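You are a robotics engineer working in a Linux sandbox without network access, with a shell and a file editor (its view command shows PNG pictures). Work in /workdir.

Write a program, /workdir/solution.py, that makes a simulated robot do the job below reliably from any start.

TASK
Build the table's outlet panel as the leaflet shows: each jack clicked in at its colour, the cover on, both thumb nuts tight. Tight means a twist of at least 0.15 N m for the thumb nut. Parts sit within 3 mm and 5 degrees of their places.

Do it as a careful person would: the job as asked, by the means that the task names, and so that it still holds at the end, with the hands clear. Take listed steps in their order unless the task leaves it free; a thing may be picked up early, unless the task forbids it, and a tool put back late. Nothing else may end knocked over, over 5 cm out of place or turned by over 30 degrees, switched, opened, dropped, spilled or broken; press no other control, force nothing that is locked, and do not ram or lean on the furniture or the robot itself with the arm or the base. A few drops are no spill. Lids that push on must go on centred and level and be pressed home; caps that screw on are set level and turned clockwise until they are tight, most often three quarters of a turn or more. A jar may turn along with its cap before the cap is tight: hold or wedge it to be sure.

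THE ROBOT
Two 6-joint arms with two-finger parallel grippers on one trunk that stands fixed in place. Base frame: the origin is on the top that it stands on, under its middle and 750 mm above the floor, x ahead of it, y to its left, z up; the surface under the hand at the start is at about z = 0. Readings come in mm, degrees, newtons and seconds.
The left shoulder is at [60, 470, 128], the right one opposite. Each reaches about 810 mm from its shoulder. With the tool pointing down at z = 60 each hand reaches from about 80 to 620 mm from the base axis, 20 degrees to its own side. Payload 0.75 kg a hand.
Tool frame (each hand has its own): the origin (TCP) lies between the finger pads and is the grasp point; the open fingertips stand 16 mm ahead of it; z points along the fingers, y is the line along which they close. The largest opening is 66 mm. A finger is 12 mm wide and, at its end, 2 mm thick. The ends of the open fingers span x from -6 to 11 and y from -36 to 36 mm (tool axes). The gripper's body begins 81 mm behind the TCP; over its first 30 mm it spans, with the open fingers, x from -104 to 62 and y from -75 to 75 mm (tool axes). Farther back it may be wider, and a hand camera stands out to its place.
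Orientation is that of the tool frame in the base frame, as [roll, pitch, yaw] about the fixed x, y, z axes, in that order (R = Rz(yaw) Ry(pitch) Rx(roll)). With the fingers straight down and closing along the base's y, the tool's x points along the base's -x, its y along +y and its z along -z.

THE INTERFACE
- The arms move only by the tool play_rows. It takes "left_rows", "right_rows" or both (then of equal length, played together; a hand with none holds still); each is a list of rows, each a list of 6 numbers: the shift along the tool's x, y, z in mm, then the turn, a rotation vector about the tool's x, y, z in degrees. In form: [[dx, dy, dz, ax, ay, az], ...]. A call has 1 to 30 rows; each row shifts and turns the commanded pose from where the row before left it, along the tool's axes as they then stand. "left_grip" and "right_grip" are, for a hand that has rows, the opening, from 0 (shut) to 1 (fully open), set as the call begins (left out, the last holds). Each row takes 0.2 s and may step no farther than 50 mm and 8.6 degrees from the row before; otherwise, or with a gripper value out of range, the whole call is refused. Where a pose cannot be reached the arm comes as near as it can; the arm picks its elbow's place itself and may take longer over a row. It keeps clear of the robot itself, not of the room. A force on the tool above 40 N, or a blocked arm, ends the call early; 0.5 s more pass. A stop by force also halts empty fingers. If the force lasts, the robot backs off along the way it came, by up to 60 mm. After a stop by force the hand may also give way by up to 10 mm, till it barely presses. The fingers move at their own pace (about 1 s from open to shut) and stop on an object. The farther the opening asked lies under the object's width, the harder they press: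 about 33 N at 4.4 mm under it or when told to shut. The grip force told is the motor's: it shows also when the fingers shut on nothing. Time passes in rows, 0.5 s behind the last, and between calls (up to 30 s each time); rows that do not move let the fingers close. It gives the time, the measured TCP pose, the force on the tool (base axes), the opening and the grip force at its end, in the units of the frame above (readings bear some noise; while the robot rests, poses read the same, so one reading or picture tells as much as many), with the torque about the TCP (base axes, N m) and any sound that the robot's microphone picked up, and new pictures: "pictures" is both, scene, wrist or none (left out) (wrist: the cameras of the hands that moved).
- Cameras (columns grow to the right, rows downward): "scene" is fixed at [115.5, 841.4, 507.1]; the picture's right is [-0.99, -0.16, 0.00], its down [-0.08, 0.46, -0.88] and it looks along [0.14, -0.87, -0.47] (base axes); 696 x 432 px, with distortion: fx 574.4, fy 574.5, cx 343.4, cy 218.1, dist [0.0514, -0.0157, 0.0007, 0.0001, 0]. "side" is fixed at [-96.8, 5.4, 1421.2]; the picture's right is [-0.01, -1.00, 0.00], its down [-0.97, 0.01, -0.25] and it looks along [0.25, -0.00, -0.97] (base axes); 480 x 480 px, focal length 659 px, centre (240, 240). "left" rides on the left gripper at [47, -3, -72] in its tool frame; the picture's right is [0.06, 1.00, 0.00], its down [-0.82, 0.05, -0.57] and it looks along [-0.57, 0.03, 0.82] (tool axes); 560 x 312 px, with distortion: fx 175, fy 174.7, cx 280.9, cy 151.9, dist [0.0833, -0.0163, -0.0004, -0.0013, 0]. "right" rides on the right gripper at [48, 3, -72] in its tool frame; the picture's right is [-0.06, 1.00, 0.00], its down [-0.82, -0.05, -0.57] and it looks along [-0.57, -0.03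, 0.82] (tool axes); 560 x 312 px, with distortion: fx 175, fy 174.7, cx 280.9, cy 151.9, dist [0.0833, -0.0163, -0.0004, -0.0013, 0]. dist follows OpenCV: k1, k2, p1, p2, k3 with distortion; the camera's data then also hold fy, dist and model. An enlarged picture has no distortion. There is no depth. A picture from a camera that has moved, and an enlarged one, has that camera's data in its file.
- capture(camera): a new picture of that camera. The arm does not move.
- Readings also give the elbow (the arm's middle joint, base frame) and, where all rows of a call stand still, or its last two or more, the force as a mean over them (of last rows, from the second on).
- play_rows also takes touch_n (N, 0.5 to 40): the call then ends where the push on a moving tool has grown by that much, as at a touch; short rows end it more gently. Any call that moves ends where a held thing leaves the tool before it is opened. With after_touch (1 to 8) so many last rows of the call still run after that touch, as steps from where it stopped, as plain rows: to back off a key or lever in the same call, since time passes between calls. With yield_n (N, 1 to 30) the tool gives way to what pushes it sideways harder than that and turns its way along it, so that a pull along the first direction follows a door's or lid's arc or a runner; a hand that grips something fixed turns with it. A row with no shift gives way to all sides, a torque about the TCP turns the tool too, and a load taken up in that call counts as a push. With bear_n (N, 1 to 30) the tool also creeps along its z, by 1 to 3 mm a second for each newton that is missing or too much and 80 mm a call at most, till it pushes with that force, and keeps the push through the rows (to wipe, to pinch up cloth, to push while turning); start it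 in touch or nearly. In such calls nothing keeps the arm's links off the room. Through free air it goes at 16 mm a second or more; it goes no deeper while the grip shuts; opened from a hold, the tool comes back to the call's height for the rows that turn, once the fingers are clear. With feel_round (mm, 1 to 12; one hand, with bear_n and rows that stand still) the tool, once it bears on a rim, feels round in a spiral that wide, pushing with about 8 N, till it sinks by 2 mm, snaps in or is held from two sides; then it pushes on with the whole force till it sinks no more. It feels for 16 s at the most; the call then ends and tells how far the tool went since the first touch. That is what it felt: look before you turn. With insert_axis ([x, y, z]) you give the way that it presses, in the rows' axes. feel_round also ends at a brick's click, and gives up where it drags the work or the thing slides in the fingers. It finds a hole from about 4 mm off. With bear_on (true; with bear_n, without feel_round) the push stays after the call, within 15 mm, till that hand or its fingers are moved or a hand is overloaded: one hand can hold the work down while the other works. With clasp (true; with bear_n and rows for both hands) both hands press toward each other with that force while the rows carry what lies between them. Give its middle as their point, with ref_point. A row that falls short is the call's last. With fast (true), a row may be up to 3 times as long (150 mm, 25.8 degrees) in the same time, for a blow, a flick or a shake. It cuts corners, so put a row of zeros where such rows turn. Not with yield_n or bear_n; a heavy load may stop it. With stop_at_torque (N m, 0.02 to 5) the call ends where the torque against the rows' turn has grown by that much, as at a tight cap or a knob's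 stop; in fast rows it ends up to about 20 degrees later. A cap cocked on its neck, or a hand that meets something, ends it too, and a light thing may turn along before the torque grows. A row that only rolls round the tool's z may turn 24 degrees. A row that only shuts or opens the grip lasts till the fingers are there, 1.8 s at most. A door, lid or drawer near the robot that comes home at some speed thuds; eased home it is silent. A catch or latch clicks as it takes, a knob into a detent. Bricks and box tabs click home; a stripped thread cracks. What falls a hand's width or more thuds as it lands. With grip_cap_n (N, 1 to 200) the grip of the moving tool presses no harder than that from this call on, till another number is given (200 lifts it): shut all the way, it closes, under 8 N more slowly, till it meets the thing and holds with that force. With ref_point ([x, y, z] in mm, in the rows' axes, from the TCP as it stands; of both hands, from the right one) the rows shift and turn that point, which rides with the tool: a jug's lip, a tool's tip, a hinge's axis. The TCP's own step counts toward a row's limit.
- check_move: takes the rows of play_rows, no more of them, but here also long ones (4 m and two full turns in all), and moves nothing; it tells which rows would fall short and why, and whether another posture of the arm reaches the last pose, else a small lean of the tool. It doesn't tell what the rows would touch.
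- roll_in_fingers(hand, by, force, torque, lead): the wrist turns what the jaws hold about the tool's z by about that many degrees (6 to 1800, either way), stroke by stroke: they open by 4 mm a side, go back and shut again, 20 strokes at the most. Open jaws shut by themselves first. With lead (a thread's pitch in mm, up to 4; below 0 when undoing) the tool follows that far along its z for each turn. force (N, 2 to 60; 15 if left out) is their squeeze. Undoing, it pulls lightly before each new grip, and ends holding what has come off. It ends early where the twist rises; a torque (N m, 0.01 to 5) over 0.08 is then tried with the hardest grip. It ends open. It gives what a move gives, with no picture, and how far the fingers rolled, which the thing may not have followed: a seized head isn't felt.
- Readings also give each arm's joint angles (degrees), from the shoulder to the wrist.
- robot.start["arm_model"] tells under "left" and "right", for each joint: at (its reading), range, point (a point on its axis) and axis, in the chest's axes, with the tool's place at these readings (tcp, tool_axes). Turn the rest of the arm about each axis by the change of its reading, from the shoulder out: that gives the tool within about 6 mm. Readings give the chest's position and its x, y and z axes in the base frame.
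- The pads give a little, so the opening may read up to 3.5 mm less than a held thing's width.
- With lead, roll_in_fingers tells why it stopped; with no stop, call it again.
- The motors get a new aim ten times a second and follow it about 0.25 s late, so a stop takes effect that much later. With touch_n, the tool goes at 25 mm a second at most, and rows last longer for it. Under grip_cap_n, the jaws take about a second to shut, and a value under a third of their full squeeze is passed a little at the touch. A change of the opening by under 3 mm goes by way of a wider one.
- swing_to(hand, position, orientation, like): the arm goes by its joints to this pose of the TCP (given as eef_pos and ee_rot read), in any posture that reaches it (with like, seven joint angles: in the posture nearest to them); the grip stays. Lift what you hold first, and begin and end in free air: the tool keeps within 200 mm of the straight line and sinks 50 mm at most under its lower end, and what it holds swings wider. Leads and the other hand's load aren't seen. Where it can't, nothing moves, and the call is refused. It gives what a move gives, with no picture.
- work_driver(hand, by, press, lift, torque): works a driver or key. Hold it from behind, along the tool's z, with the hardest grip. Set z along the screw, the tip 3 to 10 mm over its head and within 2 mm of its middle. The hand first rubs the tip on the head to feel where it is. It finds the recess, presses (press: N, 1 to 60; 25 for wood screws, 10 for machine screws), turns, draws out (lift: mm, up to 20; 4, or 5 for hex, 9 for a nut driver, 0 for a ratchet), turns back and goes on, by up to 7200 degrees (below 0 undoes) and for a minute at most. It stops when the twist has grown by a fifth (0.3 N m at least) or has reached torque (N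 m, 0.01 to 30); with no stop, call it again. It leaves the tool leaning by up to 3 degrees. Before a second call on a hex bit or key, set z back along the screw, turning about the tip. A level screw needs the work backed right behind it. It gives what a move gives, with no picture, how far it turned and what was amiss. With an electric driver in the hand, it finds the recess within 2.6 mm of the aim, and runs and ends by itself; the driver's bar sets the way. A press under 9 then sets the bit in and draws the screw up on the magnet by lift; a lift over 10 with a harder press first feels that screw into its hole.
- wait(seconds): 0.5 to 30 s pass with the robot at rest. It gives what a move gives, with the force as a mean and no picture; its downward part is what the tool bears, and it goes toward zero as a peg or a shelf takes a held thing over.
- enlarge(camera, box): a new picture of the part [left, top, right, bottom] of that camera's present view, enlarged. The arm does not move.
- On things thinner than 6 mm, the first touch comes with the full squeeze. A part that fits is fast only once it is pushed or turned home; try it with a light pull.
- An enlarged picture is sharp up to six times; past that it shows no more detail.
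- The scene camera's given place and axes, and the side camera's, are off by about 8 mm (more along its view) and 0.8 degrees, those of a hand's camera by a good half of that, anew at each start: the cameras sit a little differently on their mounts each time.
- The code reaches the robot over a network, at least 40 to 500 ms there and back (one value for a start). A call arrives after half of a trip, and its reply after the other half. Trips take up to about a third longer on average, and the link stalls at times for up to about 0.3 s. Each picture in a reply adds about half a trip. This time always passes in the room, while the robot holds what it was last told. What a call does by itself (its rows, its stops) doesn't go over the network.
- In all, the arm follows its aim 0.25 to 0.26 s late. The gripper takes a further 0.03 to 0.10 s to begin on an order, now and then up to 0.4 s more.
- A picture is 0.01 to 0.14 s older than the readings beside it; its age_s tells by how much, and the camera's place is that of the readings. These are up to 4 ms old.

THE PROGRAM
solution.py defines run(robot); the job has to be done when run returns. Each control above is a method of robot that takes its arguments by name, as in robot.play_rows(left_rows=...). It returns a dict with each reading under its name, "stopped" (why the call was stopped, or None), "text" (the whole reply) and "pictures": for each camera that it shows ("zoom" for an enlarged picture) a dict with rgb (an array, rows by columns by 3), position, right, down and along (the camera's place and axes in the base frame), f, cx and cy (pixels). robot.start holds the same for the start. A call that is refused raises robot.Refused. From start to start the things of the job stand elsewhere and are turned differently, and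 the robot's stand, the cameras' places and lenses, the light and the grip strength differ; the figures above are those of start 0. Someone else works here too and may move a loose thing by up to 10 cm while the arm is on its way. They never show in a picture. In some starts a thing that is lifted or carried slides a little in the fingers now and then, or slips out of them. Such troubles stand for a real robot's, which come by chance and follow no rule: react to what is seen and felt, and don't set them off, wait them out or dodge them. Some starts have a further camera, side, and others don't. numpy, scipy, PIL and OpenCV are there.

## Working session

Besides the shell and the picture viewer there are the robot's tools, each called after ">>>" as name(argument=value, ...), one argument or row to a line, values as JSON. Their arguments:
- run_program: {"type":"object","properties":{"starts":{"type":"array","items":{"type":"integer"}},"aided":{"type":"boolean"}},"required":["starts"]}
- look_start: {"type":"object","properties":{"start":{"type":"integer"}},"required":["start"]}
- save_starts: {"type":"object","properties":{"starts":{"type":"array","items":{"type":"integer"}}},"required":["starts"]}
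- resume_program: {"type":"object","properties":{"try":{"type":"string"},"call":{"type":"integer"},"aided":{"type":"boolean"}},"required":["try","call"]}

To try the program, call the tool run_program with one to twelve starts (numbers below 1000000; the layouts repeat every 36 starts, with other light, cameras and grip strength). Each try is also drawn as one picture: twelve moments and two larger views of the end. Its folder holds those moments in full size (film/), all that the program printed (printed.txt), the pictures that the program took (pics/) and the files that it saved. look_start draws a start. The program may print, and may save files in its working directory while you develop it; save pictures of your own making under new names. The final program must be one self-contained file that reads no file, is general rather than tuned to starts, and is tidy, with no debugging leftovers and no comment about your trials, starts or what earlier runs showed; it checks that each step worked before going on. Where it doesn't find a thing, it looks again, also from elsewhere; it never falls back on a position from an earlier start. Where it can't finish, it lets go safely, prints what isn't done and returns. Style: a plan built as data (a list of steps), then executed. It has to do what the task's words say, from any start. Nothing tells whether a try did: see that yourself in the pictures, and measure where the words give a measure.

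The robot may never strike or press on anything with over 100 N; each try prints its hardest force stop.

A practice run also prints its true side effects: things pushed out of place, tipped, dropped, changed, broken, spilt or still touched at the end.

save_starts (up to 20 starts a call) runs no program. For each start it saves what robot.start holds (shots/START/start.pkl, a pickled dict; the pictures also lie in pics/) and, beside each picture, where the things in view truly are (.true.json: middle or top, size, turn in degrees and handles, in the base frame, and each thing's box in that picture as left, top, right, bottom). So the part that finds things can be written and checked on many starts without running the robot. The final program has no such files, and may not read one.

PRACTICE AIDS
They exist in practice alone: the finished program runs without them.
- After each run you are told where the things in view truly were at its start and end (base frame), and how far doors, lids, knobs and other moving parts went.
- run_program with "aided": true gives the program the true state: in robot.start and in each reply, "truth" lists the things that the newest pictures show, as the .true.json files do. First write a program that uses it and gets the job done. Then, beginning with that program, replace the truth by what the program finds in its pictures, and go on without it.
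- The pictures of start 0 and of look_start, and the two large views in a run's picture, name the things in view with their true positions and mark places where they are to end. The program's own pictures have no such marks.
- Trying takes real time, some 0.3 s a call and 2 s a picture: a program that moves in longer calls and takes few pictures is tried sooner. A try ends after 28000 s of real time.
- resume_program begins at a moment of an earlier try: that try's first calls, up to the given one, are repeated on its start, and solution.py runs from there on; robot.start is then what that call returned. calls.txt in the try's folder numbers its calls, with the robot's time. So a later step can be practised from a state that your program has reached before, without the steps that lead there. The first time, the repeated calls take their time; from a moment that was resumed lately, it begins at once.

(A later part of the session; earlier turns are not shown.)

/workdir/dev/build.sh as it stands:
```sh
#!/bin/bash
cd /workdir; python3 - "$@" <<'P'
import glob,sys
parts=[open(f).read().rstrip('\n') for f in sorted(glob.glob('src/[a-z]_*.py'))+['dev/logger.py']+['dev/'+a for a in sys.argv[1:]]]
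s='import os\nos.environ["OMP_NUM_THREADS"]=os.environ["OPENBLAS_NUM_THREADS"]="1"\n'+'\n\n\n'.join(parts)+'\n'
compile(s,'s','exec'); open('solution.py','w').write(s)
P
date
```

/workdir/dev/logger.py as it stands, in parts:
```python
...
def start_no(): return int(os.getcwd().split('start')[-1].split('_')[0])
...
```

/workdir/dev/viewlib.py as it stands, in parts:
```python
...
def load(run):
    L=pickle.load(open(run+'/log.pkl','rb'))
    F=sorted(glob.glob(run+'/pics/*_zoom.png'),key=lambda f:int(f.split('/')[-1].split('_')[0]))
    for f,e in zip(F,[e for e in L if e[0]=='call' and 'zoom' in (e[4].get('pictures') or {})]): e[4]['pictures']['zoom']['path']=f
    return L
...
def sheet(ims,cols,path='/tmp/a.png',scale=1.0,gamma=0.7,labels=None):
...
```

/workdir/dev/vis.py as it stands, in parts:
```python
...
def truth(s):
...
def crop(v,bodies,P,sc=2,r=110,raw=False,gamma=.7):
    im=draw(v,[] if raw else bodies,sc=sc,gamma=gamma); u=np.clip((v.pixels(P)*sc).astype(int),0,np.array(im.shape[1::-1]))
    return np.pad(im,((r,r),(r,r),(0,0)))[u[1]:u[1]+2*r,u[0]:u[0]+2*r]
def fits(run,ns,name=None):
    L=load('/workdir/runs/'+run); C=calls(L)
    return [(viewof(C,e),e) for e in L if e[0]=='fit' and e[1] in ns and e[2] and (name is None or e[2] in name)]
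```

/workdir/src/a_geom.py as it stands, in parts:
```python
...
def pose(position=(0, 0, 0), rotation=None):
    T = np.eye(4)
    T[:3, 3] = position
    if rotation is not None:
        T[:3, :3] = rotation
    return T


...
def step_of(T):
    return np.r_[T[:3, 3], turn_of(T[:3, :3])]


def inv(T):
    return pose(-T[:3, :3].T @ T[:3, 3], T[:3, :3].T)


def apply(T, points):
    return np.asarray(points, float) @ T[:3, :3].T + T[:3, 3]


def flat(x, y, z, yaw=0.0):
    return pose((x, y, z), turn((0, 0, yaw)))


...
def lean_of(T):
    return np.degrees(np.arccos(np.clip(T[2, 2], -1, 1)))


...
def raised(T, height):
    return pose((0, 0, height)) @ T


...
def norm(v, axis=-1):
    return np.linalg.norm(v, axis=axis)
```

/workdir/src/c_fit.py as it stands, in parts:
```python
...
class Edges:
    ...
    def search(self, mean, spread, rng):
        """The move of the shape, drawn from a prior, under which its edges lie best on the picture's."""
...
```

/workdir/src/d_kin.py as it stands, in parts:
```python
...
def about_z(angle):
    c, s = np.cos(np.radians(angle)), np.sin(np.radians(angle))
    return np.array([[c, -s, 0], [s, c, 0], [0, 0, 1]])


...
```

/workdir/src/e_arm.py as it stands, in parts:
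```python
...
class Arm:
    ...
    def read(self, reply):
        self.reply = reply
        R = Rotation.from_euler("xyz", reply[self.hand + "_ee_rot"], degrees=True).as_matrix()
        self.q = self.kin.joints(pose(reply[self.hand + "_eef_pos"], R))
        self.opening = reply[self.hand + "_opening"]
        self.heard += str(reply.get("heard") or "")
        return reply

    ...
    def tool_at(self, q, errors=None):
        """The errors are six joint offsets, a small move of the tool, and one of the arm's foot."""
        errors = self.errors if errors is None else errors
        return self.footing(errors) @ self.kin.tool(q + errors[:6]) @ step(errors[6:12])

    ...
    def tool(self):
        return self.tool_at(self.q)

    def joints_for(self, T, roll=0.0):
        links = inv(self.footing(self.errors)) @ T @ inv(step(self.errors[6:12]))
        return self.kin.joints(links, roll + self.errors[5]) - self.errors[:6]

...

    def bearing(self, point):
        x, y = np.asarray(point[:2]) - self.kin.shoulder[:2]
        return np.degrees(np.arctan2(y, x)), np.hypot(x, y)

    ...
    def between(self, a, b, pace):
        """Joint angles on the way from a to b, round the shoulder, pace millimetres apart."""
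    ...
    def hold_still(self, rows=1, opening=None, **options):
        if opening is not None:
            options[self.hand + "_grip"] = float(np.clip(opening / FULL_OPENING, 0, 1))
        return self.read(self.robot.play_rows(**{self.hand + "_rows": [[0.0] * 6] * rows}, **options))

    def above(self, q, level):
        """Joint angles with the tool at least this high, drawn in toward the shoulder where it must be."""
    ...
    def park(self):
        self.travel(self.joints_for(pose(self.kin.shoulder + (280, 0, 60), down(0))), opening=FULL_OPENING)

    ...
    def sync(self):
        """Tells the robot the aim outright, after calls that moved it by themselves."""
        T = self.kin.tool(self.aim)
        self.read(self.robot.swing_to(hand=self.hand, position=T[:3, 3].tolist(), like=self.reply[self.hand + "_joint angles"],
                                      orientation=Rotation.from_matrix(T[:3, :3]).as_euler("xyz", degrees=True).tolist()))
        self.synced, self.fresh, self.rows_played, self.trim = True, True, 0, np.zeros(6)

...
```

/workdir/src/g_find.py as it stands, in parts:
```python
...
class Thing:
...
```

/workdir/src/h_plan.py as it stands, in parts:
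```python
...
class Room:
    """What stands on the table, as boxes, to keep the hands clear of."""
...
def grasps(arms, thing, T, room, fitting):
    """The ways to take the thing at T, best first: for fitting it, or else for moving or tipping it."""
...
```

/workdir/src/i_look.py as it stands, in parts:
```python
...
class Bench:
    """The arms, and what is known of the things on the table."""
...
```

```bash
cd /workdir/dev; cat > t78.py <<'E'
from vis import *
import re
sh,res=pickle.load(open('/workdir/runs/023_start1/res.pkl','rb'))
D={False:[],True:[]}; OK={False:[],True:[]}
for pole,Ts,txt in res:
    m=re.search(r'\(row (\d+): ([^;]*); short by ([\d.]+) mm and ([\d.]+)',txt)
    if m and 'body' in m[2] and int(m[1])>1:
        k=int(m[1])-1; T=Ts[k].copy(); d=(Ts[k-1]-Ts[k])[:3,3]/7; T[:3,3]+=d*min(float(m[3]),14); D[pole].append(T)
    elif not m: OK[pole].append(Ts[-1])
print({k:len(v) for k,v in D.items()},{k:len(v) for k,v in OK.items()})
def gap(Ts,S,c,r,h):
    P=np.einsum('nij,kj->nki',Ts[:,:3,:3],S[:,:3])+Ts[:,None,:3,3]
    return (np.hypot(norm(P[...,:2]-c),np.maximum(P[...,2]-h,0))-r-S[:,3]).min(1)
Ts=np.array(D[False]); rng=np.random.default_rng(0)
for npair,nmid in((1,2),(1,3),(2,3)):
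  best=None
  for it in range(25):
    def un(p):
        a=p[1:1+4*npair].reshape(-1,4); b=p[1+4*npair:].reshape(-1,3)
        return np.vstack([a,a*(1,-1,1,1),np.c_[b[:,0],0*b[:,0],b[:,1:]]])
    p0=np.r_[100,np.ravel([[rng.normal(0,20),rng.uniform(30,70),rng.uniform(-120,-50),30] for _ in range(npair)]),np.ravel([[rng.uniform(-80,60),rng.uniform(-170,-20),30] for _ in range(nmid)])]
    s=least_squares(lambda p:np.r_[gap(Ts,un(p),sh[:2],55,p[0]),(p-p0)*0.01],p0,loss='soft_l1',f_scale=2)
    if best is None or s.cost<best.cost: best=s
  g=gap(Ts,un(best.x),sh[:2],55,best.x[0]); print(npair,nmid,best.x[0],un(best.x).round(0).tolist(),np.percentile(g,[0,2,10,50,90,98,100]))
  S=un(best.x)
  for T,x in zip(Ts,g):
    if x>8: print('   ',T[:3,3]-sh*(1,1,0),T[:3,2],round(x))
Tp=np.array(D[True])
s=least_squares(lambda p:gap(Tp,S,p[:2],p[2],p[3]),[0,0,45,500.],loss='soft_l1'); print(s.x,np.percentile(s.fun,[0,2,10,50,90,98,100]))
E
python3 t78.py
```

```text
{False: 313, True: 58} {False: 2, True: 14}
1 2 24.13488875575269 [[1.0, 37.0, -38.0, 95.0], [1.0, -37.0, -38.0, 95.0], [-2.0, -0.0, 14.0, 80.0], [-23.0, -0.0, -144.0, 147.0]] [-40.63 -13.98  -9.56  -0.09   9.34  15.12  22.12]
    [170.71 -53.84   9.55] [ 0.07  0.01 -1.  ] 14
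    [142.99  -1.78  97.58] [-0.43  0.38 -0.82] 15
    [152.85 -31.19  80.94] [-0.11  0.44 -0.89] 11
    [141.75 -30.51  98.18] [-0.05  0.06 -1.  ] 20
    [242.83 -23.85  28.14] [ 0.36 -0.24 -0.9 ] 12
    [211.96 -41.58  47.76] [ 0.6  -0.07 -0.8 ] 11
    [143.61  10.56  69.64] [-0.41  0.27 -0.87] 9
    [188.67 -49.27  21.56] [ 0.16  0.35 -0.92] 9
    [146.87 -49.54  90.21] [-0.13 -0.13 -0.98] 13
    [149.26 -51.81  58.27] [-0.13  0.28 -0.95] 11
    [129.9   43.53 100.02] [-0.43 -0.49 -0.76] 9
    [162.81 -48.9   44.01] [-0.05  0.13 -0.99] 9
    [185.59  59.86  12.54] [ 0.19 -0.16 -0.97] 9
    [133.88   5.66 101.31] [-0.14 -0.14 -0.98] 10
    [174.86 -57.28  47.07] [ 0.16  0.18 -0.97] 9
    [196.8  -35.62  25.45] [ 0.4   0.31 -0.86] 12
    [146.04 -34.23  51.13] [-0.52  0.52 -0.68] 9
    [189.45 -14.39  40.46] [ 0.4   0.03 -0.91] 18
    [141.82  42.33 103.43] [ 0.06 -0.55 -0.84] 12
    [146.82 -35.27  68.68] [-0.47  0.6  -0.65] 12
    [198.04  34.36  14.66] [ 0.23 -0.34 -0.91] 12
    [146.95   3.96  87.46] [-0.2   0.27 -0.94] 11
    [142.83  45.82  88.78] [-0.11 -0.28 -0.95] 17
    [139.     0.19  87.75] [-0.45 -0.18 -0.88] 9
    [237.74  77.31  32.21] [ 0.35  0.3  -0.89] 13
    [148.46 -21.44  99.53] [ 0.05  0.43 -0.9 ] 8
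    [182.91   5.62  20.28] [ 0.24 -0.02 -0.97] 20
    [134.25  21.75 101.1 ] [-0.06  0.07 -1.  ] 8
    [218.85  37.28  60.91] [ 0.39  0.4  -0.83] 9
    [143.77 -46.18  60.29] [-0.29  0.38 -0.88] 14
    [143.28 -37.08  77.24] [-0.36  0.37 -0.86] 14
    [137.8  -45.13  91.49] [-0.32  0.29 -0.9 ] 16
    [182.86   7.27  42.12] [ 0.36  0.22 -0.91] 10
    [189.37 -61.14  31.85] [ 0.33 -0.19 -0.92] 22
    [145.64  10.29  76.54] [-0.6  -0.48 -0.64] 10
    [144.6   35.95  91.47] [-0.05 -0.23 -0.97] 11
    [151.52 -12.09  69.34] [-0.43  0.61 -0.67] 14
    [140.84   6.67  90.83] [-0.34  0.31 -0.89] 11
    [139.27 -36.61  67.59] [-0.33  0.26 -0.91] 9
    [189.97  44.    17.38] [ 0.07  0.33 -0.94] 9
    [249.79  24.64  76.21] [ 0.57  0.42 -0.71] 10
    [148.78  19.11  91.17] [-0.22 -0.58 -0.79] 15
    [143.12  15.91  78.25] [-0.38 -0.3  -0.88] 11
    [146.74 -49.91  87.24] [-0.4  -0.57 -0.71] 9
    [136.89  17.43  99.59] [-0.16 -0.23 -0.96] 15
1 3 22.74875798053158 [[1.0, 36.0, -41.0, 98.0], [1.0, -36.0, -41.0, 98.0], [-2.0, -0.0, 13.0, 81.0], [78.0, 0.0, -97.0, 55.0], [-59.0, -0.0, -146.0, 127.0]] [-41.04 -14.    -9.17   0.14   8.79  15.1   20.96]
    [170.71 -53.84   9.55] [ 0.07  0.01 -1.  ] 12
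    [142.99  -1.78  97.58] [-0.43  0.38 -0.82] 15
    [152.85 -31.19  80.94] [-0.11  0.44 -0.89] 12
    [141.75 -30.51  98.18] [-0.05  0.06 -1.  ] 21
    [143.61  10.56  69.64] [-0.41  0.27 -0.87] 9
    [188.67 -49.27  21.56] [ 0.16  0.35 -0.92] 8
    [212.49  14.79  18.58] [ 0.48 -0.44 -0.76] 17
    [146.87 -49.54  90.21] [-0.13 -0.13 -0.98] 14
    [149.26 -51.81  58.27] [-0.13  0.28 -0.95] 11
    [129.9   43.53 100.02] [-0.43 -0.49 -0.76] 10
    [162.81 -48.9   44.01] [-0.05  0.13 -0.99] 8
    [185.59  59.86  12.54] [ 0.19 -0.16 -0.97] 10
    [133.88   5.66 101.31] [-0.14 -0.14 -0.98] 11
    [174.86 -57.28  47.07] [ 0.16  0.18 -0.97] 8
    [196.8  -35.62  25.45] [ 0.4   0.31 -0.86] 11
    [146.04 -34.23  51.13] [-0.52  0.52 -0.68] 8
    [141.82  42.33 103.43] [ 0.06 -0.55 -0.84] 13
    [146.82 -35.27  68.68] [-0.47  0.6  -0.65] 12
    [198.04  34.36  14.66] [ 0.23 -0.34 -0.91] 11
    [146.95   3.96  87.46] [-0.2   0.27 -0.94] 12
    [142.83  45.82  88.78] [-0.11 -0.28 -0.95] 17
    [139.     0.19  87.75] [-0.45 -0.18 -0.88] 9
    [148.46 -21.44  99.53] [ 0.05  0.43 -0.9 ] 9
    [134.25  21.75 101.1 ] [-0.06  0.07 -1.  ] 9
    [143.77 -46.18  60.29] [-0.29  0.38 -0.88] 14
    [143.28 -37.08  77.24] [-0.36  0.37 -0.86] 14
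    [137.8  -45.13  91.49] [-0.32  0.29 -0.9 ] 16
    [182.86   7.27  42.12] [ 0.36  0.22 -0.91] 8
    [145.64  10.29  76.54] [-0.6  -0.48 -0.64] 10
    [144.6   35.95  91.47] [-0.05 -0.23 -0.97] 11
    [151.52 -12.09  69.34] [-0.43  0.61 -0.67] 15
    [140.84   6.67  90.83] [-0.34  0.31 -0.89] 11
    [139.27 -36.61  67.59] [-0.33  0.26 -0.91] 8
    [148.78  19.11  91.17] [-0.22 -0.58 -0.79] 16
    [143.12  15.91  78.25] [-0.38 -0.3  -0.88] 11
    [146.74 -49.91  87.24] [-0.4  -0.57 -0.71] 10
    [214.65  12.33  13.32] [ 0.47  0.52 -0.71] 17
    [203.79   9.34  27.96] [ 0.54 -0.31 -0.78] 14
    [136.89  17.43  99.59] [-0.16 -0.23 -0.96] 15
2 3 22.455700492912957 [[-2.0, 38.0, -71.0, 106.0], [2.0, 33.0, -15.0, 88.0], [-2.0, -38.0, -71.0, 106.0], [2.0, -33.0, -15.0, 88.0], [105.0, 0.0, -92.0, 31.0], [53.0, 0.0, -165.0, 30.0], [-82.0, -0.0, -147.0, 113.0]] [-29.4  -16.71  -9.85  -0.09   7.48  13.91  19.32]
    [170.71 -53.84   9.55] [ 0.07  0.01 -1.  ] 12
    [142.99  -1.78  97.58] [-0.43  0.38 -0.82] 16
    [139.4   12.9   80.19] [-0.56  0.21 -0.8 ] 10
    [141.75 -30.51  98.18] [-0.05  0.06 -1.  ] 14
    [146.87 -49.54  90.21] [-0.13 -0.13 -0.98] 9
    [129.9   43.53 100.02] [-0.43 -0.49 -0.76] 18
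    [162.81 -48.9   44.01] [-0.05  0.13 -0.99] 11
    [174.86 -57.28  47.07] [ 0.16  0.18 -0.97] 9
    [146.82 -35.27  68.68] [-0.47  0.6  -0.65] 11
    [142.83  45.82  88.78] [-0.11 -0.28 -0.95] 11
    [139.     0.19  87.75] [-0.45 -0.18 -0.88] 14
    [127.39 -12.52  88.43] [-0.48  0.04 -0.88] 15
    [130.67 -18.68  95.97] [-0.04  0.02 -1.  ] 11
    [218.85  37.28  60.91] [ 0.39  0.4  -0.83] 9
    [167.81 -42.07  41.73] [-0.05  0.15 -0.99] 11
    [132.07  36.42  73.44] [-0.69 -0.29 -0.66] 16
    [143.28 -37.08  77.24] [-0.36  0.37 -0.86] 13
    [137.8  -45.13  91.49] [-0.32  0.29 -0.9 ] 19
    [145.64  10.29  76.54] [-0.6  -0.48 -0.64] 11
    [140.84   6.67  90.83] [-0.34  0.31 -0.89] 8
    [139.27 -36.61  67.59] [-0.33  0.26 -0.91] 8
    [126.31  41.65  78.12] [-0.44 -0.2  -0.87] 13
    [148.78  19.11  91.17] [-0.22 -0.58 -0.79] 8
    [143.12  15.91  78.25] [-0.38 -0.3  -0.88] 9
    [129.21  42.45  65.26] [-0.49 -0.26 -0.83] 9
    [141.55  11.25  76.75] [-0.68 -0.33 -0.66] 15
[-49.21  19.03 -18.85 500.  ] [-37.85 -37.48 -26.7    0.34  32.55  51.33  54.22]
```

```bash
cd /workdir/dev; cat > t79.py <<'E'
from vis import *
import re
rows=[]
for s in range(18):
    for n,T,tilt in truth(s):
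        d=min(np.hypot(T[0,3]-60,T[1,3]-y) for y in(470,-470)); rows.append((round(d),s,n,T[:2,3].round(),round(np.hypot(*T[:2,3]))))
for r in sorted(rows,key=lambda r:r[0])[:10]: print(r)
print()
for r in sorted(rows,key=lambda r:r[4])[:6]: print(r)
print()
for f in sorted(glob.glob('/workdir/runs/02[01]_start*/state_0.pkl')):
    st=pickle.load(open(f,'rb'))
    print(f.split('/')[3],[(n[:5],T[:2,3].round().tolist(),round(min(np.hypot(T[0,3]-60,T[1,3]-y) for y in(470,-470)))) for n,T,_ in st['things'] if n in('nut','green jack')])
E
python3 t79.py
```

```text
(123, 9, 'end block', array([  48., -348.]), 351)
(142, 11, 'end block', array([ 111., -338.]), 356)
(146, 17, 'end block', array([ 110., -333.]), 351)
(152, 15, 'end block', array([ 140., -341.]), 369)
(153, 17, 'blue jack', array([ 171., -365.]), 403)
(154, 7, 'blank', array([155., 349.]), 382)
(154, 8, 'end block', array([ 164., -356.]), 392)
(155, 10, 'red jack', array([ 164., -355.]), 391)
(156, 12, 'end block', array([ 207., -523.]), 562)
(158, 13, 'yellow jack', array([ 180., -367.]), 409)

(446, 9, 'fuse', array([125.,  29.]), 128)
(456, 14, 'video', array([139., -21.]), 141)
(446, 17, 'mains', array([142.,  32.]), 146)
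(432, 13, 'mains', array([145.,  46.]), 152)
(389, 9, 'video', array([139.,  89.]), 165)
(367, 0, 'black carrier', array([139., 112.]), 179)

020_start0 [('nut', [418.0, -268.0], 411), ('nut', [383.0, -368.0], 339), ('green', [197.0, -317.0], 206)]
020_start1 [('nut', [354.0, -258.0], 363), ('nut', [341.0, -391.0], 292), ('green', [103.0, -275.0], 199)]
020_start2 [('nut', [361.0, -489.0], 301), ('nut', [344.0, -284.0], 339)]
020_start3 [('nut', [369.0, -543.0], 318), ('nut', [445.0, -379.0], 396), ('green', [365.0, -359.0], 325)]
020_start4 [('nut', [342.0, -299.0], 330), ('nut', [360.0, -405.0], 307), ('green', [318.0, -349.0], 285)]
020_start5 [('nut', [372.0, -253.0], 380), ('nut', [387.0, -327.0], 357), ('green', [158.0, -295.0], 201)]
021_start10 [('nut', [331.0, -331.0], 305), ('nut', [411.0, -299.0], 391)]
021_start11 [('nut', [403.0, -265.0], 400), ('green', [193.0, -176.0], 323), ('nut', [377.0, -364.0], 334)]
021_start12 [('nut', [372.0, -529.0], 318), ('nut', [425.0, -343.0], 387)]
021_start13 [('nut', [296.0, -464.0], 236), ('nut', [325.0, -556.0], 279), ('green', [71.0, -322.0], 149)]
021_start14 [('nut', [350.0, -342.0], 317), ('nut', [334.0, -465.0], 274), ('green', [121.0, -350.0], 135)]
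021_start6 [('nut', [385.0, -275.0], 379), ('nut', [348.0, -386.0], 300), ('green', [116.0, -321.0], 159)]
021_start7 [('nut', [333.0, -345.0], 300), ('nut', [328.0, -399.0], 278), ('green', [257.0, -357.0], 227)]
021_start8 [('nut', [373.0, -481.0], 313), ('nut', [359.0, -253.0], 369), ('green', [296.0, -310.0], 285)]
021_start9 [('nut', [346.0, -447.0], 287), ('nut', [319.0, -370.0], 278), ('green', [182.0, -348.0], 172)]
```

```bash
cd /workdir; python3 - <<'E'
import re
p='src/e_arm.py'; s=open(p).read()
s=s.replace('''    def bearing(self, point):''','''    def keeps_clear(self, *goals):
        """Asks the robot whether it would let the arm come down through these joint angles without meeting itself."""
        at = self.tool_at(goals[-1])[:3, 3]
        if self.bearing(at)[1] > 280 and norm(at[:2]) > 220:
            return True
        path = [self.aim] + self.between(self.aim, self.above(goals[0], 150), 250) + list(goals)
        stops = [self.kin.tool(q) for q in path]
        rows = [step_of(inv(A) @ B).tolist() for A, B in zip(stops, stops[1:])]
        return "fall short" not in self.robot.check_move(**{self.hand + "_rows": rows})["text"]

    def bearing(self, point):''')
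open(p,'w').write(s)
E
cat > dev/e24.py <<'E'
def run(robot):
    b=Bench(robot); arm=b.arms[1]; arm.sync(); arm.park(); room=Room([],flat(400,0,0,-90),b.arms)
    for bearing in ((60,),(20,),(90,))[start_no()]:
      for r in (125,135,148):
        for yaw in (0,15,30,45):
            t=Thing('green jack',flat(*(arm.kin.shoulder[:2]+r*about_z(bearing)[:2,0]),0,bearing+yaw))
            out=[]
            for g in grasps([arm],t,t.T,room,False):
                T=t.T@g.hold; ok=''
                for m in (0,6):
                    S=pose((*(-m*about_z(bearing)[:2,0]),0))@T
                    if arm.keeps_clear(*[arm.joints_for(raised(S,h)) for h in (80,55,30,-3)]): ok+='+'
                    else: break
                if ok: out.append('%d/%d%s'%(arm.joints_for(T)[5],180-lean_of(T),ok))
            print(bearing,r,yaw,' '.join(out))
E
dev/build.sh e24.py
```

```text
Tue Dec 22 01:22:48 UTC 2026
```

>>> run_program(
  starts=[0,1,2],
)

```text
start 0: the program ran to its end; ended at 47 s after 281 calls; force stops 0; side effects: none; picture: runs/024_start0/film.png
truly, at the start (base frame, mm): outlet chassis middle [400.0, -20.0, 27.0], turned -90.0 degrees; mains module middle [543.0, 322.0, 18.0], turned -81.0 degrees; jack carrier middle [387.0, 261.0, 23.0], turned 64.0 degrees; video module middle [452.0, 313.0, 23.0], turned -106.0 degrees; jack carrier middle [139.0, 112.0, 18.0], turned 36.0 degrees; fuse module middle [163.0, 190.0, 18.0], turned 130.0 degrees; mains module middle [515.0, 40.0, 18.0], turned -129.0 degrees; blank module middle [218.0, 239.0, 18.0], turned -10.0 degrees; charger module middle [222.0, 321.0, 18.0], turned 55.0 degrees; barrier middle [300.0, 230.0, 21.0], turned -90.0 degrees; end block middle [245.0, -172.0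, 16.0], turned 2.0 degrees; end block middle [470.0, -350.0, 21.0], turned -68.0 degrees; outlet cover middle [303.0, -12.0, 12.0], turned -90.0 degrees; data jack middle [300.0, -351.0, 18.0], turned -90.0 degrees; data jack middle [272.0, -262.0, 18.0], turned -147.0 degrees; data jack middle [217.0, -386.0, 13.0], turned 95.0 degrees
truly, at the end (base frame, mm): outlet chassis middle [400.0, -20.0, 27.0], turned -90.0 degrees; mains module middle [543.0, 322.0, 18.0], turned -81.0 degrees; jack carrier middle [387.0, 261.0, 23.0], turned 64.0 degrees; video module middle [452.0, 313.0, 23.0], turned -106.0 degrees; jack carrier middle [139.0, 112.0, 18.0], turned 36.0 degrees; fuse module middle [163.0, 190.0, 18.0], turned 130.0 degrees; mains module middle [515.0, 40.0, 18.0], turned -129.0 degrees; blank module middle [218.0, 239.0, 18.0], turned -10.0 degrees; charger module middle [222.0, 321.0, 18.0], turned 55.0 degrees; barrier middle [300.0, 230.0, 21.0], turned -90.0 degrees; end block middle [245.0, -172.0, 16.0], turned 2.0 degrees; end block middle [470.0, -350.0, 21.0], turned -68.0 degrees; outlet cover middle [303.0, -12.0, 12.0], turned -90.0 degrees; data jack middle [300.0, -351.0, 18.0], turned -90.0 degrees; data jack middle [272.0, -262.0, 18.0], turned -147.0 degrees; data jack middle [217.0, -386.0, 13.0], turned 95.0 degrees
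60 125 0 0/10+ 0/19++ 0/30++ 0/40++ 0/44++
60 125 15 -10/10+ -7/19++ -5/30++ -4/40++ -3/44++
60 125 30 -14/19+ -11/30+ -8/40+ -7/44+ 168/30+
60 125 45 
60 135 0 0/0+ 0/10++ 0/19++ 0/30++ 0/40++ 0/44++
60 135 15 -10/10++ -14/0+ -7/19++ -5/30++ -4/40++ -4/44++
60 135 30 -15/19++ -11/30++ -8/40++ -7/44++ 167/30++
60 135 45 -17/30+ -12/40+ -11/45+ 166/40+ 168/45+ 169/50+
60 148 0 0/0++ 0/10++ 0/19++ 0/10+ 0/30++ 0/40++ 0/44++
60 148 15 -14/0++ -10/10++ -7/19++ -6/30++ -22/10+ -4/40++ -4/44++
60 148 30 -20/10++ -29/0+ -15/19++ -12/30++ -9/40++ 15/44+ -8/44++ 167/30++ -165/50+ 163/20++
60 148 45 -31/10+ -23/20++ 18/30+ -18/30++ 13/40+ -13/40++ 12/45+ -12/45++ -161/30+ 161/30++ 165/40++ -165/40++ -167/45++ 167/45++ -168/50++ 168/50++

start 1: the program ran to its end; ended at 29 s after 260 calls; force stops 0; side effects: none; picture: runs/024_start1/film.png
truly, at the start (base frame, mm): outlet chassis middle [430.0, -27.0, 27.0], turned -82.0 degrees; mains module middle [453.0, 347.0, 23.0], turned 22.0 degrees; jack carrier middle [527.0, 248.0, 18.0], turned 90.0 degrees; video module middle [552.0, 353.0, 18.0], turned 28.0 degrees; jack carrier middle [368.0, 357.0, 23.0], turned 34.0 degrees; fuse module middle [156.0, 217.0, 18.0], turned -96.0 degrees; mains module middle [380.0, 230.0, 23.0], turned -90.0 degrees; blank module middle [290.0, 350.0, 23.0], turned 92.0 degrees; charger module middle [162.0, 158.0, 18.0], turned -51.0 degrees; barrier middle [300.0, 230.0, 21.0], turned -90.0 degrees; end block middle [432.0, -260.0, 21.0], turned -76.0 degrees; end block middle [324.0, -465.0, 16.0], turned 154.0 degrees; outlet cover middle [290.0, -11.0, 12.0], turned -93.0 degrees; data jack middle [189.0, -244.0, 13.0], turned -30.0 degrees; data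 jack middle [271.0, -251.0, 18.0], turned -49.0 degrees; data jack middle [127.0, -317.0, 13.0], turned -74.0 degrees
truly, at the end (base frame, mm): outlet chassis middle [430.0, -27.0, 27.0], turned -82.0 degrees; mains module middle [453.0, 347.0, 23.0], turned 22.0 degrees; jack carrier middle [527.0, 248.0, 18.0], turned 90.0 degrees; video module middle [552.0, 353.0, 18.0], turned 28.0 degrees; jack carrier middle [368.0, 357.0, 23.0], turned 34.0 degrees; fuse module middle [156.0, 217.0, 18.0], turned -96.0 degrees; mains module middle [380.0, 230.0, 23.0], turned -90.0 degrees; blank module middle [290.0, 350.0, 23.0], turned 92.0 degrees; charger module middle [162.0, 158.0, 18.0], turned -51.0 degrees; barrier middle [300.0, 230.0, 21.0], turned -90.0 degrees; end block middle [432.0, -260.0, 21.0], turned -76.0 degrees; end block middle [324.0, -465.0, 16.0], turned 154.0 degrees; outlet cover middle [290.0, -11.0, 12.0], turned -93.0 degrees; data jack middle [189.0, -244.0, 13.0], turned -30.0 degrees; data jack middle [271.0, -251.0, 18.0], turned -49.0 degrees; data jack middle [127.0, -317.0, 13.0], turned -74.0 degrees
20 125 0 0/10+ 0/19++ 0/30++ 0/40++ 0/44++
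20 125 15 
20 125 30 
20 125 45 
20 135 0 0/0+ 0/10++ 0/19++ 0/30++ 0/40++ 0/44++
20 135 15 -10/10+ -7/19++ -5/30++ -4/40++ -4/44++
20 135 30 
20 135 45 
20 148 0 0/0++ 0/10++ 0/19++ 0/10+ 0/30++ 0/40++ 0/44++
20 148 15 -14/0+ -10/10++ -7/19++ -6/30++ -4/40++ -4/44++
20 148 30 -20/10+ -15/19++ -12/30++ 24/30+ 17/40+ -9/40++ 15/44+ -8/44++ 167/30++ -161/40+ -163/45+ -165/50+ 163/20++
20 148 45 23/20++ 18/30++ -18/30+ 13/40++ -13/40+ 12/45++ -12/45+ -161/30++ 161/30+ -165/40++ 165/40+ -167/45++ 167/45+ -168/50++ 168/50+

start 2: the program ran to its end; ended at 31 s after 276 calls; force stops 0; side effects: none; picture: runs/024_start2/film.png
truly, at the start (base frame, mm): outlet chassis middle [390.0, -30.0, 27.0], turned -86.0 degrees; mains module middle [433.0, 357.0, 23.0], turned -89.0 degrees; jack carrier middle [559.0, 349.0, 18.0], turned 27.0 degrees; video module middle [485.0, 55.0, 18.0], turned -161.0 degrees; jack carrier middle [344.0, 320.0, 23.0], turned 89.0 degrees; fuse module middle [461.0, 290.0, 23.0], turned -145.0 degrees; mains module middle [210.0, 100.0, 18.0], turned 71.0 degrees; blank module middle [191.0, 349.0, 18.0], turned -137.0 degrees; charger module middle [198.0, 234.0, 18.0], turned 96.0 degrees; barrier middle [300.0, 230.0, 21.0], turned -90.0 degrees; end block middle [191.0, -347.0, 16.0], turned 0.0 degrees; end block middle [463.0, -276.0, 21.0], turned -112.0 degrees; outlet cover middle [284.0, -15.0, 12.0], turned -91.0 degrees; data jack middle [274.0, -407.0, 18.0], turned -161.0 degrees; data jack middle [126.0, -155.0, 13.0], turned 179.0 degrees; data jack middle [209.0, -404.0, 13.0], turned 73.0 degrees
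truly, at the end (base frame, mm): outlet chassis middle [390.0, -30.0, 27.0], turned -86.0 degrees; mains module middle [433.0, 357.0, 23.0], turned -89.0 degrees; jack carrier middle [559.0, 349.0, 18.0], turned 27.0 degrees; video module middle [485.0, 55.0, 18.0], turned -161.0 degrees; jack carrier middle [344.0, 320.0, 23.0], turned 89.0 degrees; fuse module middle [461.0, 290.0, 23.0], turned -145.0 degrees; mains module middle [210.0, 100.0, 18.0], turned 71.0 degrees; blank module middle [191.0, 349.0, 18.0], turned -137.0 degrees; charger module middle [198.0, 234.0, 18.0], turned 96.0 degrees; barrier middle [300.0, 230.0, 21.0], turned -90.0 degrees; end block middle [191.0, -347.0, 16.0], turned 0.0 degrees; end block middle [463.0, -276.0, 21.0], turned -112.0 degrees; outlet cover middle [284.0, -15.0, 12.0], turned -91.0 degrees; data jack middle [274.0, -407.0, 18.0], turned -161.0 degrees; data jack middle [126.0, -155.0, 13.0], turned 179.0 degrees; data jack middle [209.0, -404.0, 13.0], turned 73.0 degrees
90 125 0 0/10+ 0/19++ 0/30++ 0/40++ 0/44++
90 125 15 
90 125 30 
90 125 45 
90 135 0 0/0+ 0/10++ 0/19++ 0/30++ 0/40++ 0/44++
90 135 15 -10/10+ -7/20++ -5/30++ -4/40++ -4/45++
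90 135 30 -8/40+ -7/44+ 167/30+
90 135 45 17/30+ 12/40++ 11/44++ -166/40++ -168/45++ -169/50++
90 148 0 0/0++ 0/10++ 0/19++ 0/10+ 0/30++ 0/40++ 0/44++
90 148 15 -14/0+ -10/10++ -7/20++ -6/30++ -4/40++ 18/45+ -4/45++ -157/40+ -160/45+ -162/50+
90 148 30 -20/10+ -15/19++ 31/19+ -12/30++ 24/30++ 17/40++ -9/40++ 15/44++ -8/44++ 167/30++ -161/40++ -163/45++ -165/50++ -154/30+ 163/20++
90 148 45 31/10+ 23/19++ 18/30++ -18/30++ 13/40++ -13/40++ 12/44++ -12/44++ 161/30+ -161/30++ -165/40++ 165/40++ -167/45++ 167/45++ -168/50++ 168/50++
```

```bash
cd /workdir; cat > dev/e24.py <<'E'
def run(robot):
    b=Bench(robot); arm=b.arms[1]; arm.sync(); arm.park(); room=Room([],flat(400,0,0,-90),b.arms)
    arm.hold_still(3,opening=31)
    for bearing in (20,90):
      for r in (115,125,135):
        for yaw in (0,15,30,45):
            t=Thing('green jack',flat(*(arm.kin.shoulder[:2]+r*about_z(bearing)[:2,0]),0,bearing+yaw))
            out=[]
            for g in grasps([arm],t,t.T,room,False):
                T=t.T@g.hold; ok=''
                for m in (0,6):
                    S=pose((*(-m*about_z(bearing)[:2,0]),0))@T
                    if arm.keeps_clear(*[arm.joints_for(raised(S,h)) for h in (80,55,30,-3)]): ok+='+'
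                    else: break
                if ok: out.append('%d/%d%s'%(arm.joints_for(T)[5],180-lean_of(T),ok))
            print(bearing,r,yaw,' '.join(out))
E
dev/build.sh e24.py
```

```text
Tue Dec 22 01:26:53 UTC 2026
```

>>> run_program(
  starts=[0],
)

```text
start 0: the program ran to its end; ended at 63 s after 363 calls; force stops 0; side effects: none; picture: runs/025_start0/film.png
truly, at the start (base frame, mm): outlet chassis middle [400.0, -20.0, 27.0], turned -90.0 degrees; mains module middle [543.0, 322.0, 18.0], turned -81.0 degrees; jack carrier middle [387.0, 261.0, 23.0], turned 64.0 degrees; video module middle [452.0, 313.0, 23.0], turned -106.0 degrees; jack carrier middle [139.0, 112.0, 18.0], turned 36.0 degrees; fuse module middle [163.0, 190.0, 18.0], turned 130.0 degrees; mains module middle [515.0, 40.0, 18.0], turned -129.0 degrees; blank module middle [218.0, 239.0, 18.0], turned -10.0 degrees; charger module middle [222.0, 321.0, 18.0], turned 55.0 degrees; barrier middle [300.0, 230.0, 21.0], turned -90.0 degrees; end block middle [245.0, -172.0, 16.0], turned 2.0 degrees; end block middle [470.0, -350.0, 21.0], turned -68.0 degrees; outlet cover middle [303.0, -12.0, 12.0], turned -90.0 degrees; data jack middle [300.0, -351.0, 18.0], turned -90.0 degrees; data jack middle [272.0, -262.0, 18.0], turned -147.0 degrees; data jack middle [217.0, -386.0, 13.0], turned 95.0 degrees
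truly, at the end (base frame, mm): outlet chassis middle [400.0, -20.0, 27.0], turned -90.0 degrees; mains module middle [543.0, 322.0, 18.0], turned -81.0 degrees; jack carrier middle [387.0, 261.0, 23.0], turned 64.0 degrees; video module middle [452.0, 313.0, 23.0], turned -106.0 degrees; jack carrier middle [139.0, 112.0, 18.0], turned 36.0 degrees; fuse module middle [163.0, 190.0, 18.0], turned 130.0 degrees; mains module middle [515.0, 40.0, 18.0], turned -129.0 degrees; blank module middle [218.0, 239.0, 18.0], turned -10.0 degrees; charger module middle [222.0, 321.0, 18.0], turned 55.0 degrees; barrier middle [300.0, 230.0, 21.0], turned -90.0 degrees; end block middle [245.0, -172.0, 16.0], turned 2.0 degrees; end block middle [470.0, -350.0, 21.0], turned -68.0 degrees; outlet cover middle [303.0, -12.0, 12.0], turned -90.0 degrees; data jack middle [300.0, -351.0, 18.0], turned -90.0 degrees; data jack middle [272.0, -262.0, 18.0], turned -147.0 degrees; data jack middle [217.0, -386.0, 13.0], turned 95.0 degrees
20 115 0 
20 115 15 
20 115 30 
20 115 45 
20 125 0 0/19+ 0/30+ 0/40+ 0/44+
20 125 15 
20 125 30 
20 125 45 
20 135 0 0/10++ 0/19++ 0/30++ 0/40++ 0/44++
20 135 15 -10/10+ -7/19++ -5/30++ -4/40++ -4/44++
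20 135 30 -15/19+ -11/30+ 23/30+ -8/40+ 16/40+ 14/44+ -7/44+ 167/30+ -164/45+ -166/50+ -162/40+
20 135 45 22/20+ 17/30+ -17/30+ 12/40+ -12/40+ 11/45+ -11/45+ 166/40+ -166/40+ -168/45+ 168/45+ 169/50+ -169/50+
90 115 0 
90 115 15 
90 115 30 
90 115 45 
90 125 0 0/10+ 0/19++ 0/30++ 0/40++ 0/44++
90 125 15 -7/20+ -5/30+ -4/40+ -3/45+
90 125 30 -167/50+ -165/45+
90 125 45 22/19+ 16/30+ 12/40+ 10/44+ -167/40+ -168/45+
90 135 0 0/10++ 0/19++ 0/30++ 0/40++ 0/44++
90 135 15 -10/10+ -7/20++ -5/30++ -4/40++ -4/45++ -161/45+
90 135 30 -15/19+ -11/30++ 23/30++ -8/40++ 16/40++ 14/44++ -7/44++ 167/30++ -164/45++ -166/50++ -162/40++
90 135 45 22/19++ 17/30++ -17/30+ 12/40++ -12/40++ 11/44++ -11/44++ 166/40++ -166/40++ -168/45++ 168/45++ 169/50++ -169/50++
```

View /workdir/shots/9/pics/000_scene.png

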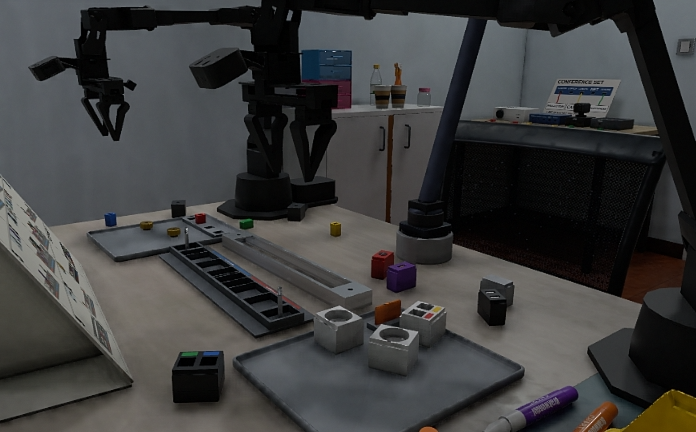

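```bash
cd /workdir/dev; sed -n 70,200p vis.py; cat viewlib.py; grep -n "red jack\|redJ" ../runs/021_start11/notes.txt | head -50 | cut -c1-170
```

```text
        n=NAMES.get(t['name']) or (car.pop(0) if 'carrier' in t['name'] else jk.pop(0))
        out.append((n,flat(*t['centre'][:2],t['foot_top_z'][0],t['yaw']),t['tilt']))
    return out
def survey(run):
    L=load(run); C=calls(L); out=[]
    for e in L:
        if e[0]=='view' and e[1]=='survey':
            out.append((View(zoomof(C,e[2]),e[6],[(fingers(e[5]),e[7])]),e[3],e[4]))
    return L,out
def viewof(C,e): return View(zoomof(C,e[1]),e[3],[(fingers(o),T) for o,T in e[8]])
def crop(v,bodies,P,sc=2,r=110,raw=False,gamma=.7):
    im=draw(v,[] if raw else bodies,sc=sc,gamma=gamma); u=np.clip((v.pixels(P)*sc).astype(int),0,np.array(im.shape[1::-1]))
    return np.pad(im,((r,r),(r,r),(0,0)))[u[1]:u[1]+2*r,u[0]:u[0]+2*r]
def fits(run,ns,name=None):
    L=load('/workdir/runs/'+run); C=calls(L)
    return [(viewof(C,e),e) for e in L if e[0]=='fit' and e[1] in ns and e[2] and (name is None or e[2] in name)]
import pickle, glob, numpy as np, cv2
from PIL import Image
def lastrun(k=-1): return sorted(glob.glob('/workdir/runs/*'))[k]
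def load(run):
    L=pickle.load(open(run+'/log.pkl','rb'))
    F=sorted(glob.glob(run+'/pics/*_zoom.png'),key=lambda f:int(f.split('/')[-1].split('_')[0]))
    for f,e in zip(F,[e for e in L if e[0]=='call' and 'zoom' in (e[4].get('pictures') or {})]): e[4]['pictures']['zoom']['path']=f
    return L
def pics(L):
    out=[]
    for e in L:
        for c,p in (e['reply'].get('pictures') or {}).items(): out.append((e['tag'],c,p,e))
    return out
def sheet(ims,cols,path='/tmp/a.png',scale=1.0,gamma=0.7,labels=None):
    ims=[cv2.resize(np.ascontiguousarray(i),None,fx=scale,fy=scale,interpolation=cv2.INTER_CUBIC if scale>1 else cv2.INTER_AREA) for i in ims]
    h=max(i.shape[0] for i in ims); w=max(i.shape[1] for i in ims)
    rows=(len(ims)+cols-1)//cols
    W=np.zeros((rows*h,cols*w,3),np.uint8)
    for k,i in enumerate(ims):
        i=(255*(i/255.)**gamma).astype(np.uint8)
        if labels: cv2.putText(i,str(labels[k]),(4,14),0,0.45,(255,255,0),1)
        W[(k//cols)*h:(k//cols)*h+i.shape[0],(k%cols)*w:(k%cols)*w+i.shape[1]]=i
    Image.fromarray(W).save(path)
17:127 203 cand red jack [ 241.2 -364.9    8.8] 0.81 0.79 False
242:523 872 TROUBLE there is no way to take the red jack
244:532 903 reloc red jack 0.82 [ 0.2 -0.3  0.1 -0.  -0.   0.1]
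245:532 903 TROUBLE there is no way to take the red jack
247:541 929 reloc red jack 0.63 [ 0.1 -0.5  0.4 -0.  -0.5 -0. ]
248:541 929 TROUBLE there is no way to take the red jack
250:550 956 reloc red jack 0.71 [ 0.1 -0.3 -0.3 -0.1 -0.3  0. ]
251:550 956 ROUTE red jack right -40 15.0 32 False [170.  20.]
252:553 978 reloc red jack 0.75 [ 0.1  0.7 -1.7 -0.1 -0.2 -0. ]
253:555 981 reloc red jack 0.70 [-0.3  0.1 -1.1 -0.5  0.1  0. ]
255:557 984 reloc red jack 0.69 [-0.2  0.3  0.5 -0.2  0.  -0.1]
261:571 1008 ROUTE red jack right 0 15.0 -8 True [381.2 -72.4]
262:573 1011 reloc red jack 0.59 [ 0.5  1.2 -3.2  0.2  0.   0.1]
263:575 1014 reloc red jack 0.60 [ 0.6  0.4 -0.8 -0.1 -0.   0.1]
265:577 1017 reloc red jack 0.61 [-0.3  0.   0.1 -0.1 -0.  -0.1]
280:593 1046 down red jack [0. 0.] [ 7.2 -0.2 12.2 -0.8 -1.5  0.3] [3.1, 5.2, 19.1] False
289:604 1062 down red jack [0. 0.] [ 1.6 -1.9 12.6 -1.  -1.  -0.2] [2.4, 1.1, 19.2] False
302:614 1080 down red jack [0. 0.] [ 0.7 -0.6 14.5 -0.2 -0.4 -0.1] [4.9, 6.5, 13.3] False
315:627 1101 down red jack [0.  0.2] [ 0.1  1.2 -2.5  0.1 -0.  -0.1] [1.4, 0.5, 4.3] True
319:633 1108 PRESS red jack
324:642 1126 PRESS red jack
329:653 1143 TROUBLE the red jack did not click in
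331:662 1160 reloc red jack 0.47 [ 1.9  0.6  0.3  0.  -0.   0.3]
332:662 1160 ROUTE red jack right -5 17.0 1 True [382.4 -71.3]
333:664 1163 reloc red jack 0.47 [-1.  -0.4  2.4  0.  -0.1  0.1]
334:666 1166 reloc red jack 0.60 [-1.8 -0.1 -0.   0.  -0.2 -0. ]
336:668 1169 reloc red jack 0.60 [-0.1  0.1  0.4  0.  -0.1 -0. ]
351:682 1196 down red jack [0. 0.] [ 0.2 -0.  -2.2 -0.1 -0.1 -0. ] [-0.1, 1.4, 4.6] True
355:688 1204 PRESS red jack
360:699 1221 PRESS red jack
365:708 1237 TROUBLE the red jack did not click in
367:717 1254 reloc red jack 0.52 [ 0.5 -0.1  0.6 -0.   0.   0.3]
368:717 1254 ROUTE red jack right 0 17.0 -5 True [381.  -71.4]
369:719 1258 reloc red jack 0.52 [-2.1  0.4 -0.1  0.  -0.  -0.6]
370:721 1261 reloc red jack 0.54 [ 1.6  0.   0.8 -0.   0.2 -0.1]
372:723 1264 reloc red jack 0.50 [ 0.3 -0.3  0.6 -0.   0.  -0.1]
391:738 1292 down red jack [0. 0.] [ 1.3  0.5 13.7  0.  -0.2  0.1] [-3.3, -2.6, 7.4] False
408:752 1314 down red jack [0. 0.] [ 2.2 -0.2 14.2  0.1 -0.1  0.1] [4.1, 5.0, 12.2] False
417:760 1326 down red jack [0. 0.] [ 2.3  0.2 13.6 -0.3 -0.4  0.2] [5.1, 7.2, 12.5] False
430:772 1344 down red jack [0. 0.] [ 1.  -0.7 14.  -0.1 -0.1  0. ] [6.0, 6.9, 11.8] False
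447:784 1365 down red jack [-0.2  0. ] [ 1.5  0.3 13.9  0.1 -0.2  0.2] [6.1, 6.8, 12.6] False
464:798 1387 down red jack [-0.2  0. ] [ 1.3 -1.4 14.3 -0.2 -0.3 -0.2] [5.9, 6.7, 13.7] False
473:806 1400 down red jack [-0.2  0. ] [ 0.6  0.1 13.7  0.  -0.3 -0.1] [1.5, 2.3, 10.3] False
486:818 1418 down red jack [-0.4  0. ] [ 1.2  0.8 14.2  0.2 -0.4  0.1] [4.5, 6.0, 11.4] False
487:819 1420 TROUBLE the red jack does not go in
492:835 1447 reloc red jack 0.42 [ 0.  -0.9 -0.4 -0.1 -0.2  0.7]
493:846 1464 cand red jack [169.3   2.7  12.8] 0.51 0.81 False
494:846 1464 TROUBLE there is no way to take the red jack
504:<run_path>.Trouble: the red jack could not be fitted
```

```bash
cd /workdir/dev; cat > t80.py <<'E'
from vis import *
ims=[];lab=[]; seen=set()
for v,e in fits('021_start11',(127,532,553,555,557,562,564,573,575,577,664,668,846),['red jack']):
    if e[1] in seen: continue
    seen.add(e[1]); T=e[5][0]; P=apply(T,(0,0,13)); sc=float(np.clip(norm(P-v.camera[:3,3])/40,2,5))
    ims.append(crop(v,[],P,sc=int(sc),r=115,raw=True)); lab.append(e[1])
sheet(ims,5,gamma=1,labels=lab)
E
python3 t80.py; sed -n 251,282p ../runs/021_start11/notes.txt | cut -c1-140
```

```text
550 956 ROUTE red jack right -40 15.0 32 False [170.  20.]
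553 978 reloc red jack 0.75 [ 0.1  0.7 -1.7 -0.1 -0.2 -0. ]
555 981 reloc red jack 0.70 [-0.3  0.1 -1.1 -0.5  0.1  0. ]
555 981 over [ 1.6  0.9 -2.3 -0.1 -0.2  0.2]
557 984 reloc red jack 0.69 [-0.2  0.3  0.5 -0.2  0.  -0.1]
557 984 over [-1.  -0.5  0.8  0.2 -0.  -0.1]
560 988 shut 14.0 15.0 [ 0.6 -0.5  1.6 -0.1 -0.3 -0.2]
567 1000   wide 0.64 0.70 [-0.2 -0.6 -5.4  5.1 -0.1 -0. ]
567 1000   hold 0.70 [0. 0. 0. 0. 0. 0.]
568 1004 set [ 0.7 -1.4 -4.1  0.1 -0.1  0.2]
571 1008 ROUTE red jack right 0 15.0 -8 True [381.2 -72.4]
573 1011 reloc red jack 0.59 [ 0.5  1.2 -3.2  0.2  0.   0.1]
575 1014 reloc red jack 0.60 [ 0.6  0.4 -0.8 -0.1 -0.   0.1]
575 1014 over [ 2.3 -0.5  1.1  0.   0.2 -0.1]
577 1017 reloc red jack 0.61 [-0.3  0.   0.1 -0.1 -0.  -0.1]
577 1017 over [-0.4 -1.1  0.1 -0.1 -0.1 -0. ]
580 1021 shut 13.8 15.0 [ 1.  -0.5  0.4 -0.1  0.3 -0. ]
587 1033   wide 0.67 0.66 [ 0.1 -0.2 -0.3 -0.2 -0.   0. ]
587 1033   hold 0.67 [-0.2  0.1 -0.1 -0.  -0.1  0. ]
587 1033   chassis 0.75 [-0.   0.5  0.8  0.5 -0.  -0.2]
587 1033   base 0.73 [ 0.2 -0.2  0.1  0.   0.   0.1]
589 1037   hold 0.64 [-0.2  0.1 -0.2 -0.  -0.1  0. ]
589 1037   chassis 0.76 [-0.1  0.4  1.1  0.5 -0.  -0. ]
589 1037   base 0.77 [ 0.   0.   0.1  0.  -0.  -0.1]
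589 1037   miss [-1.   0.9 22.8 -0.2  0.   0.1]
591 1041   hold 0.70 [-0.2  0.1 -0.1  0.  -0.1  0. ]
591 1041   chassis 0.75 [ 0.  -0.2  0.9  0.4 -0.   0.1]
591 1041   base 0.78 [-0.   0.   0.1  0.  -0.   0.1]
591 1041   miss [ 0.5 -0.1 24.5 -0.1  0.2 -0.1]
593 1046 down red jack [0. 0.] [ 7.2 -0.2 12.2 -0.8 -1.5  0.3] [3.1, 5.2, 19.1] False
600 1054   wide 0.65 0.63 [ 0.2 -0.1 -0.2  0.1 -0.1  0. ]
600 1054   hold 0.65 [-0.2  0.1 -0.1 -0.1  0.1  0. ]
```

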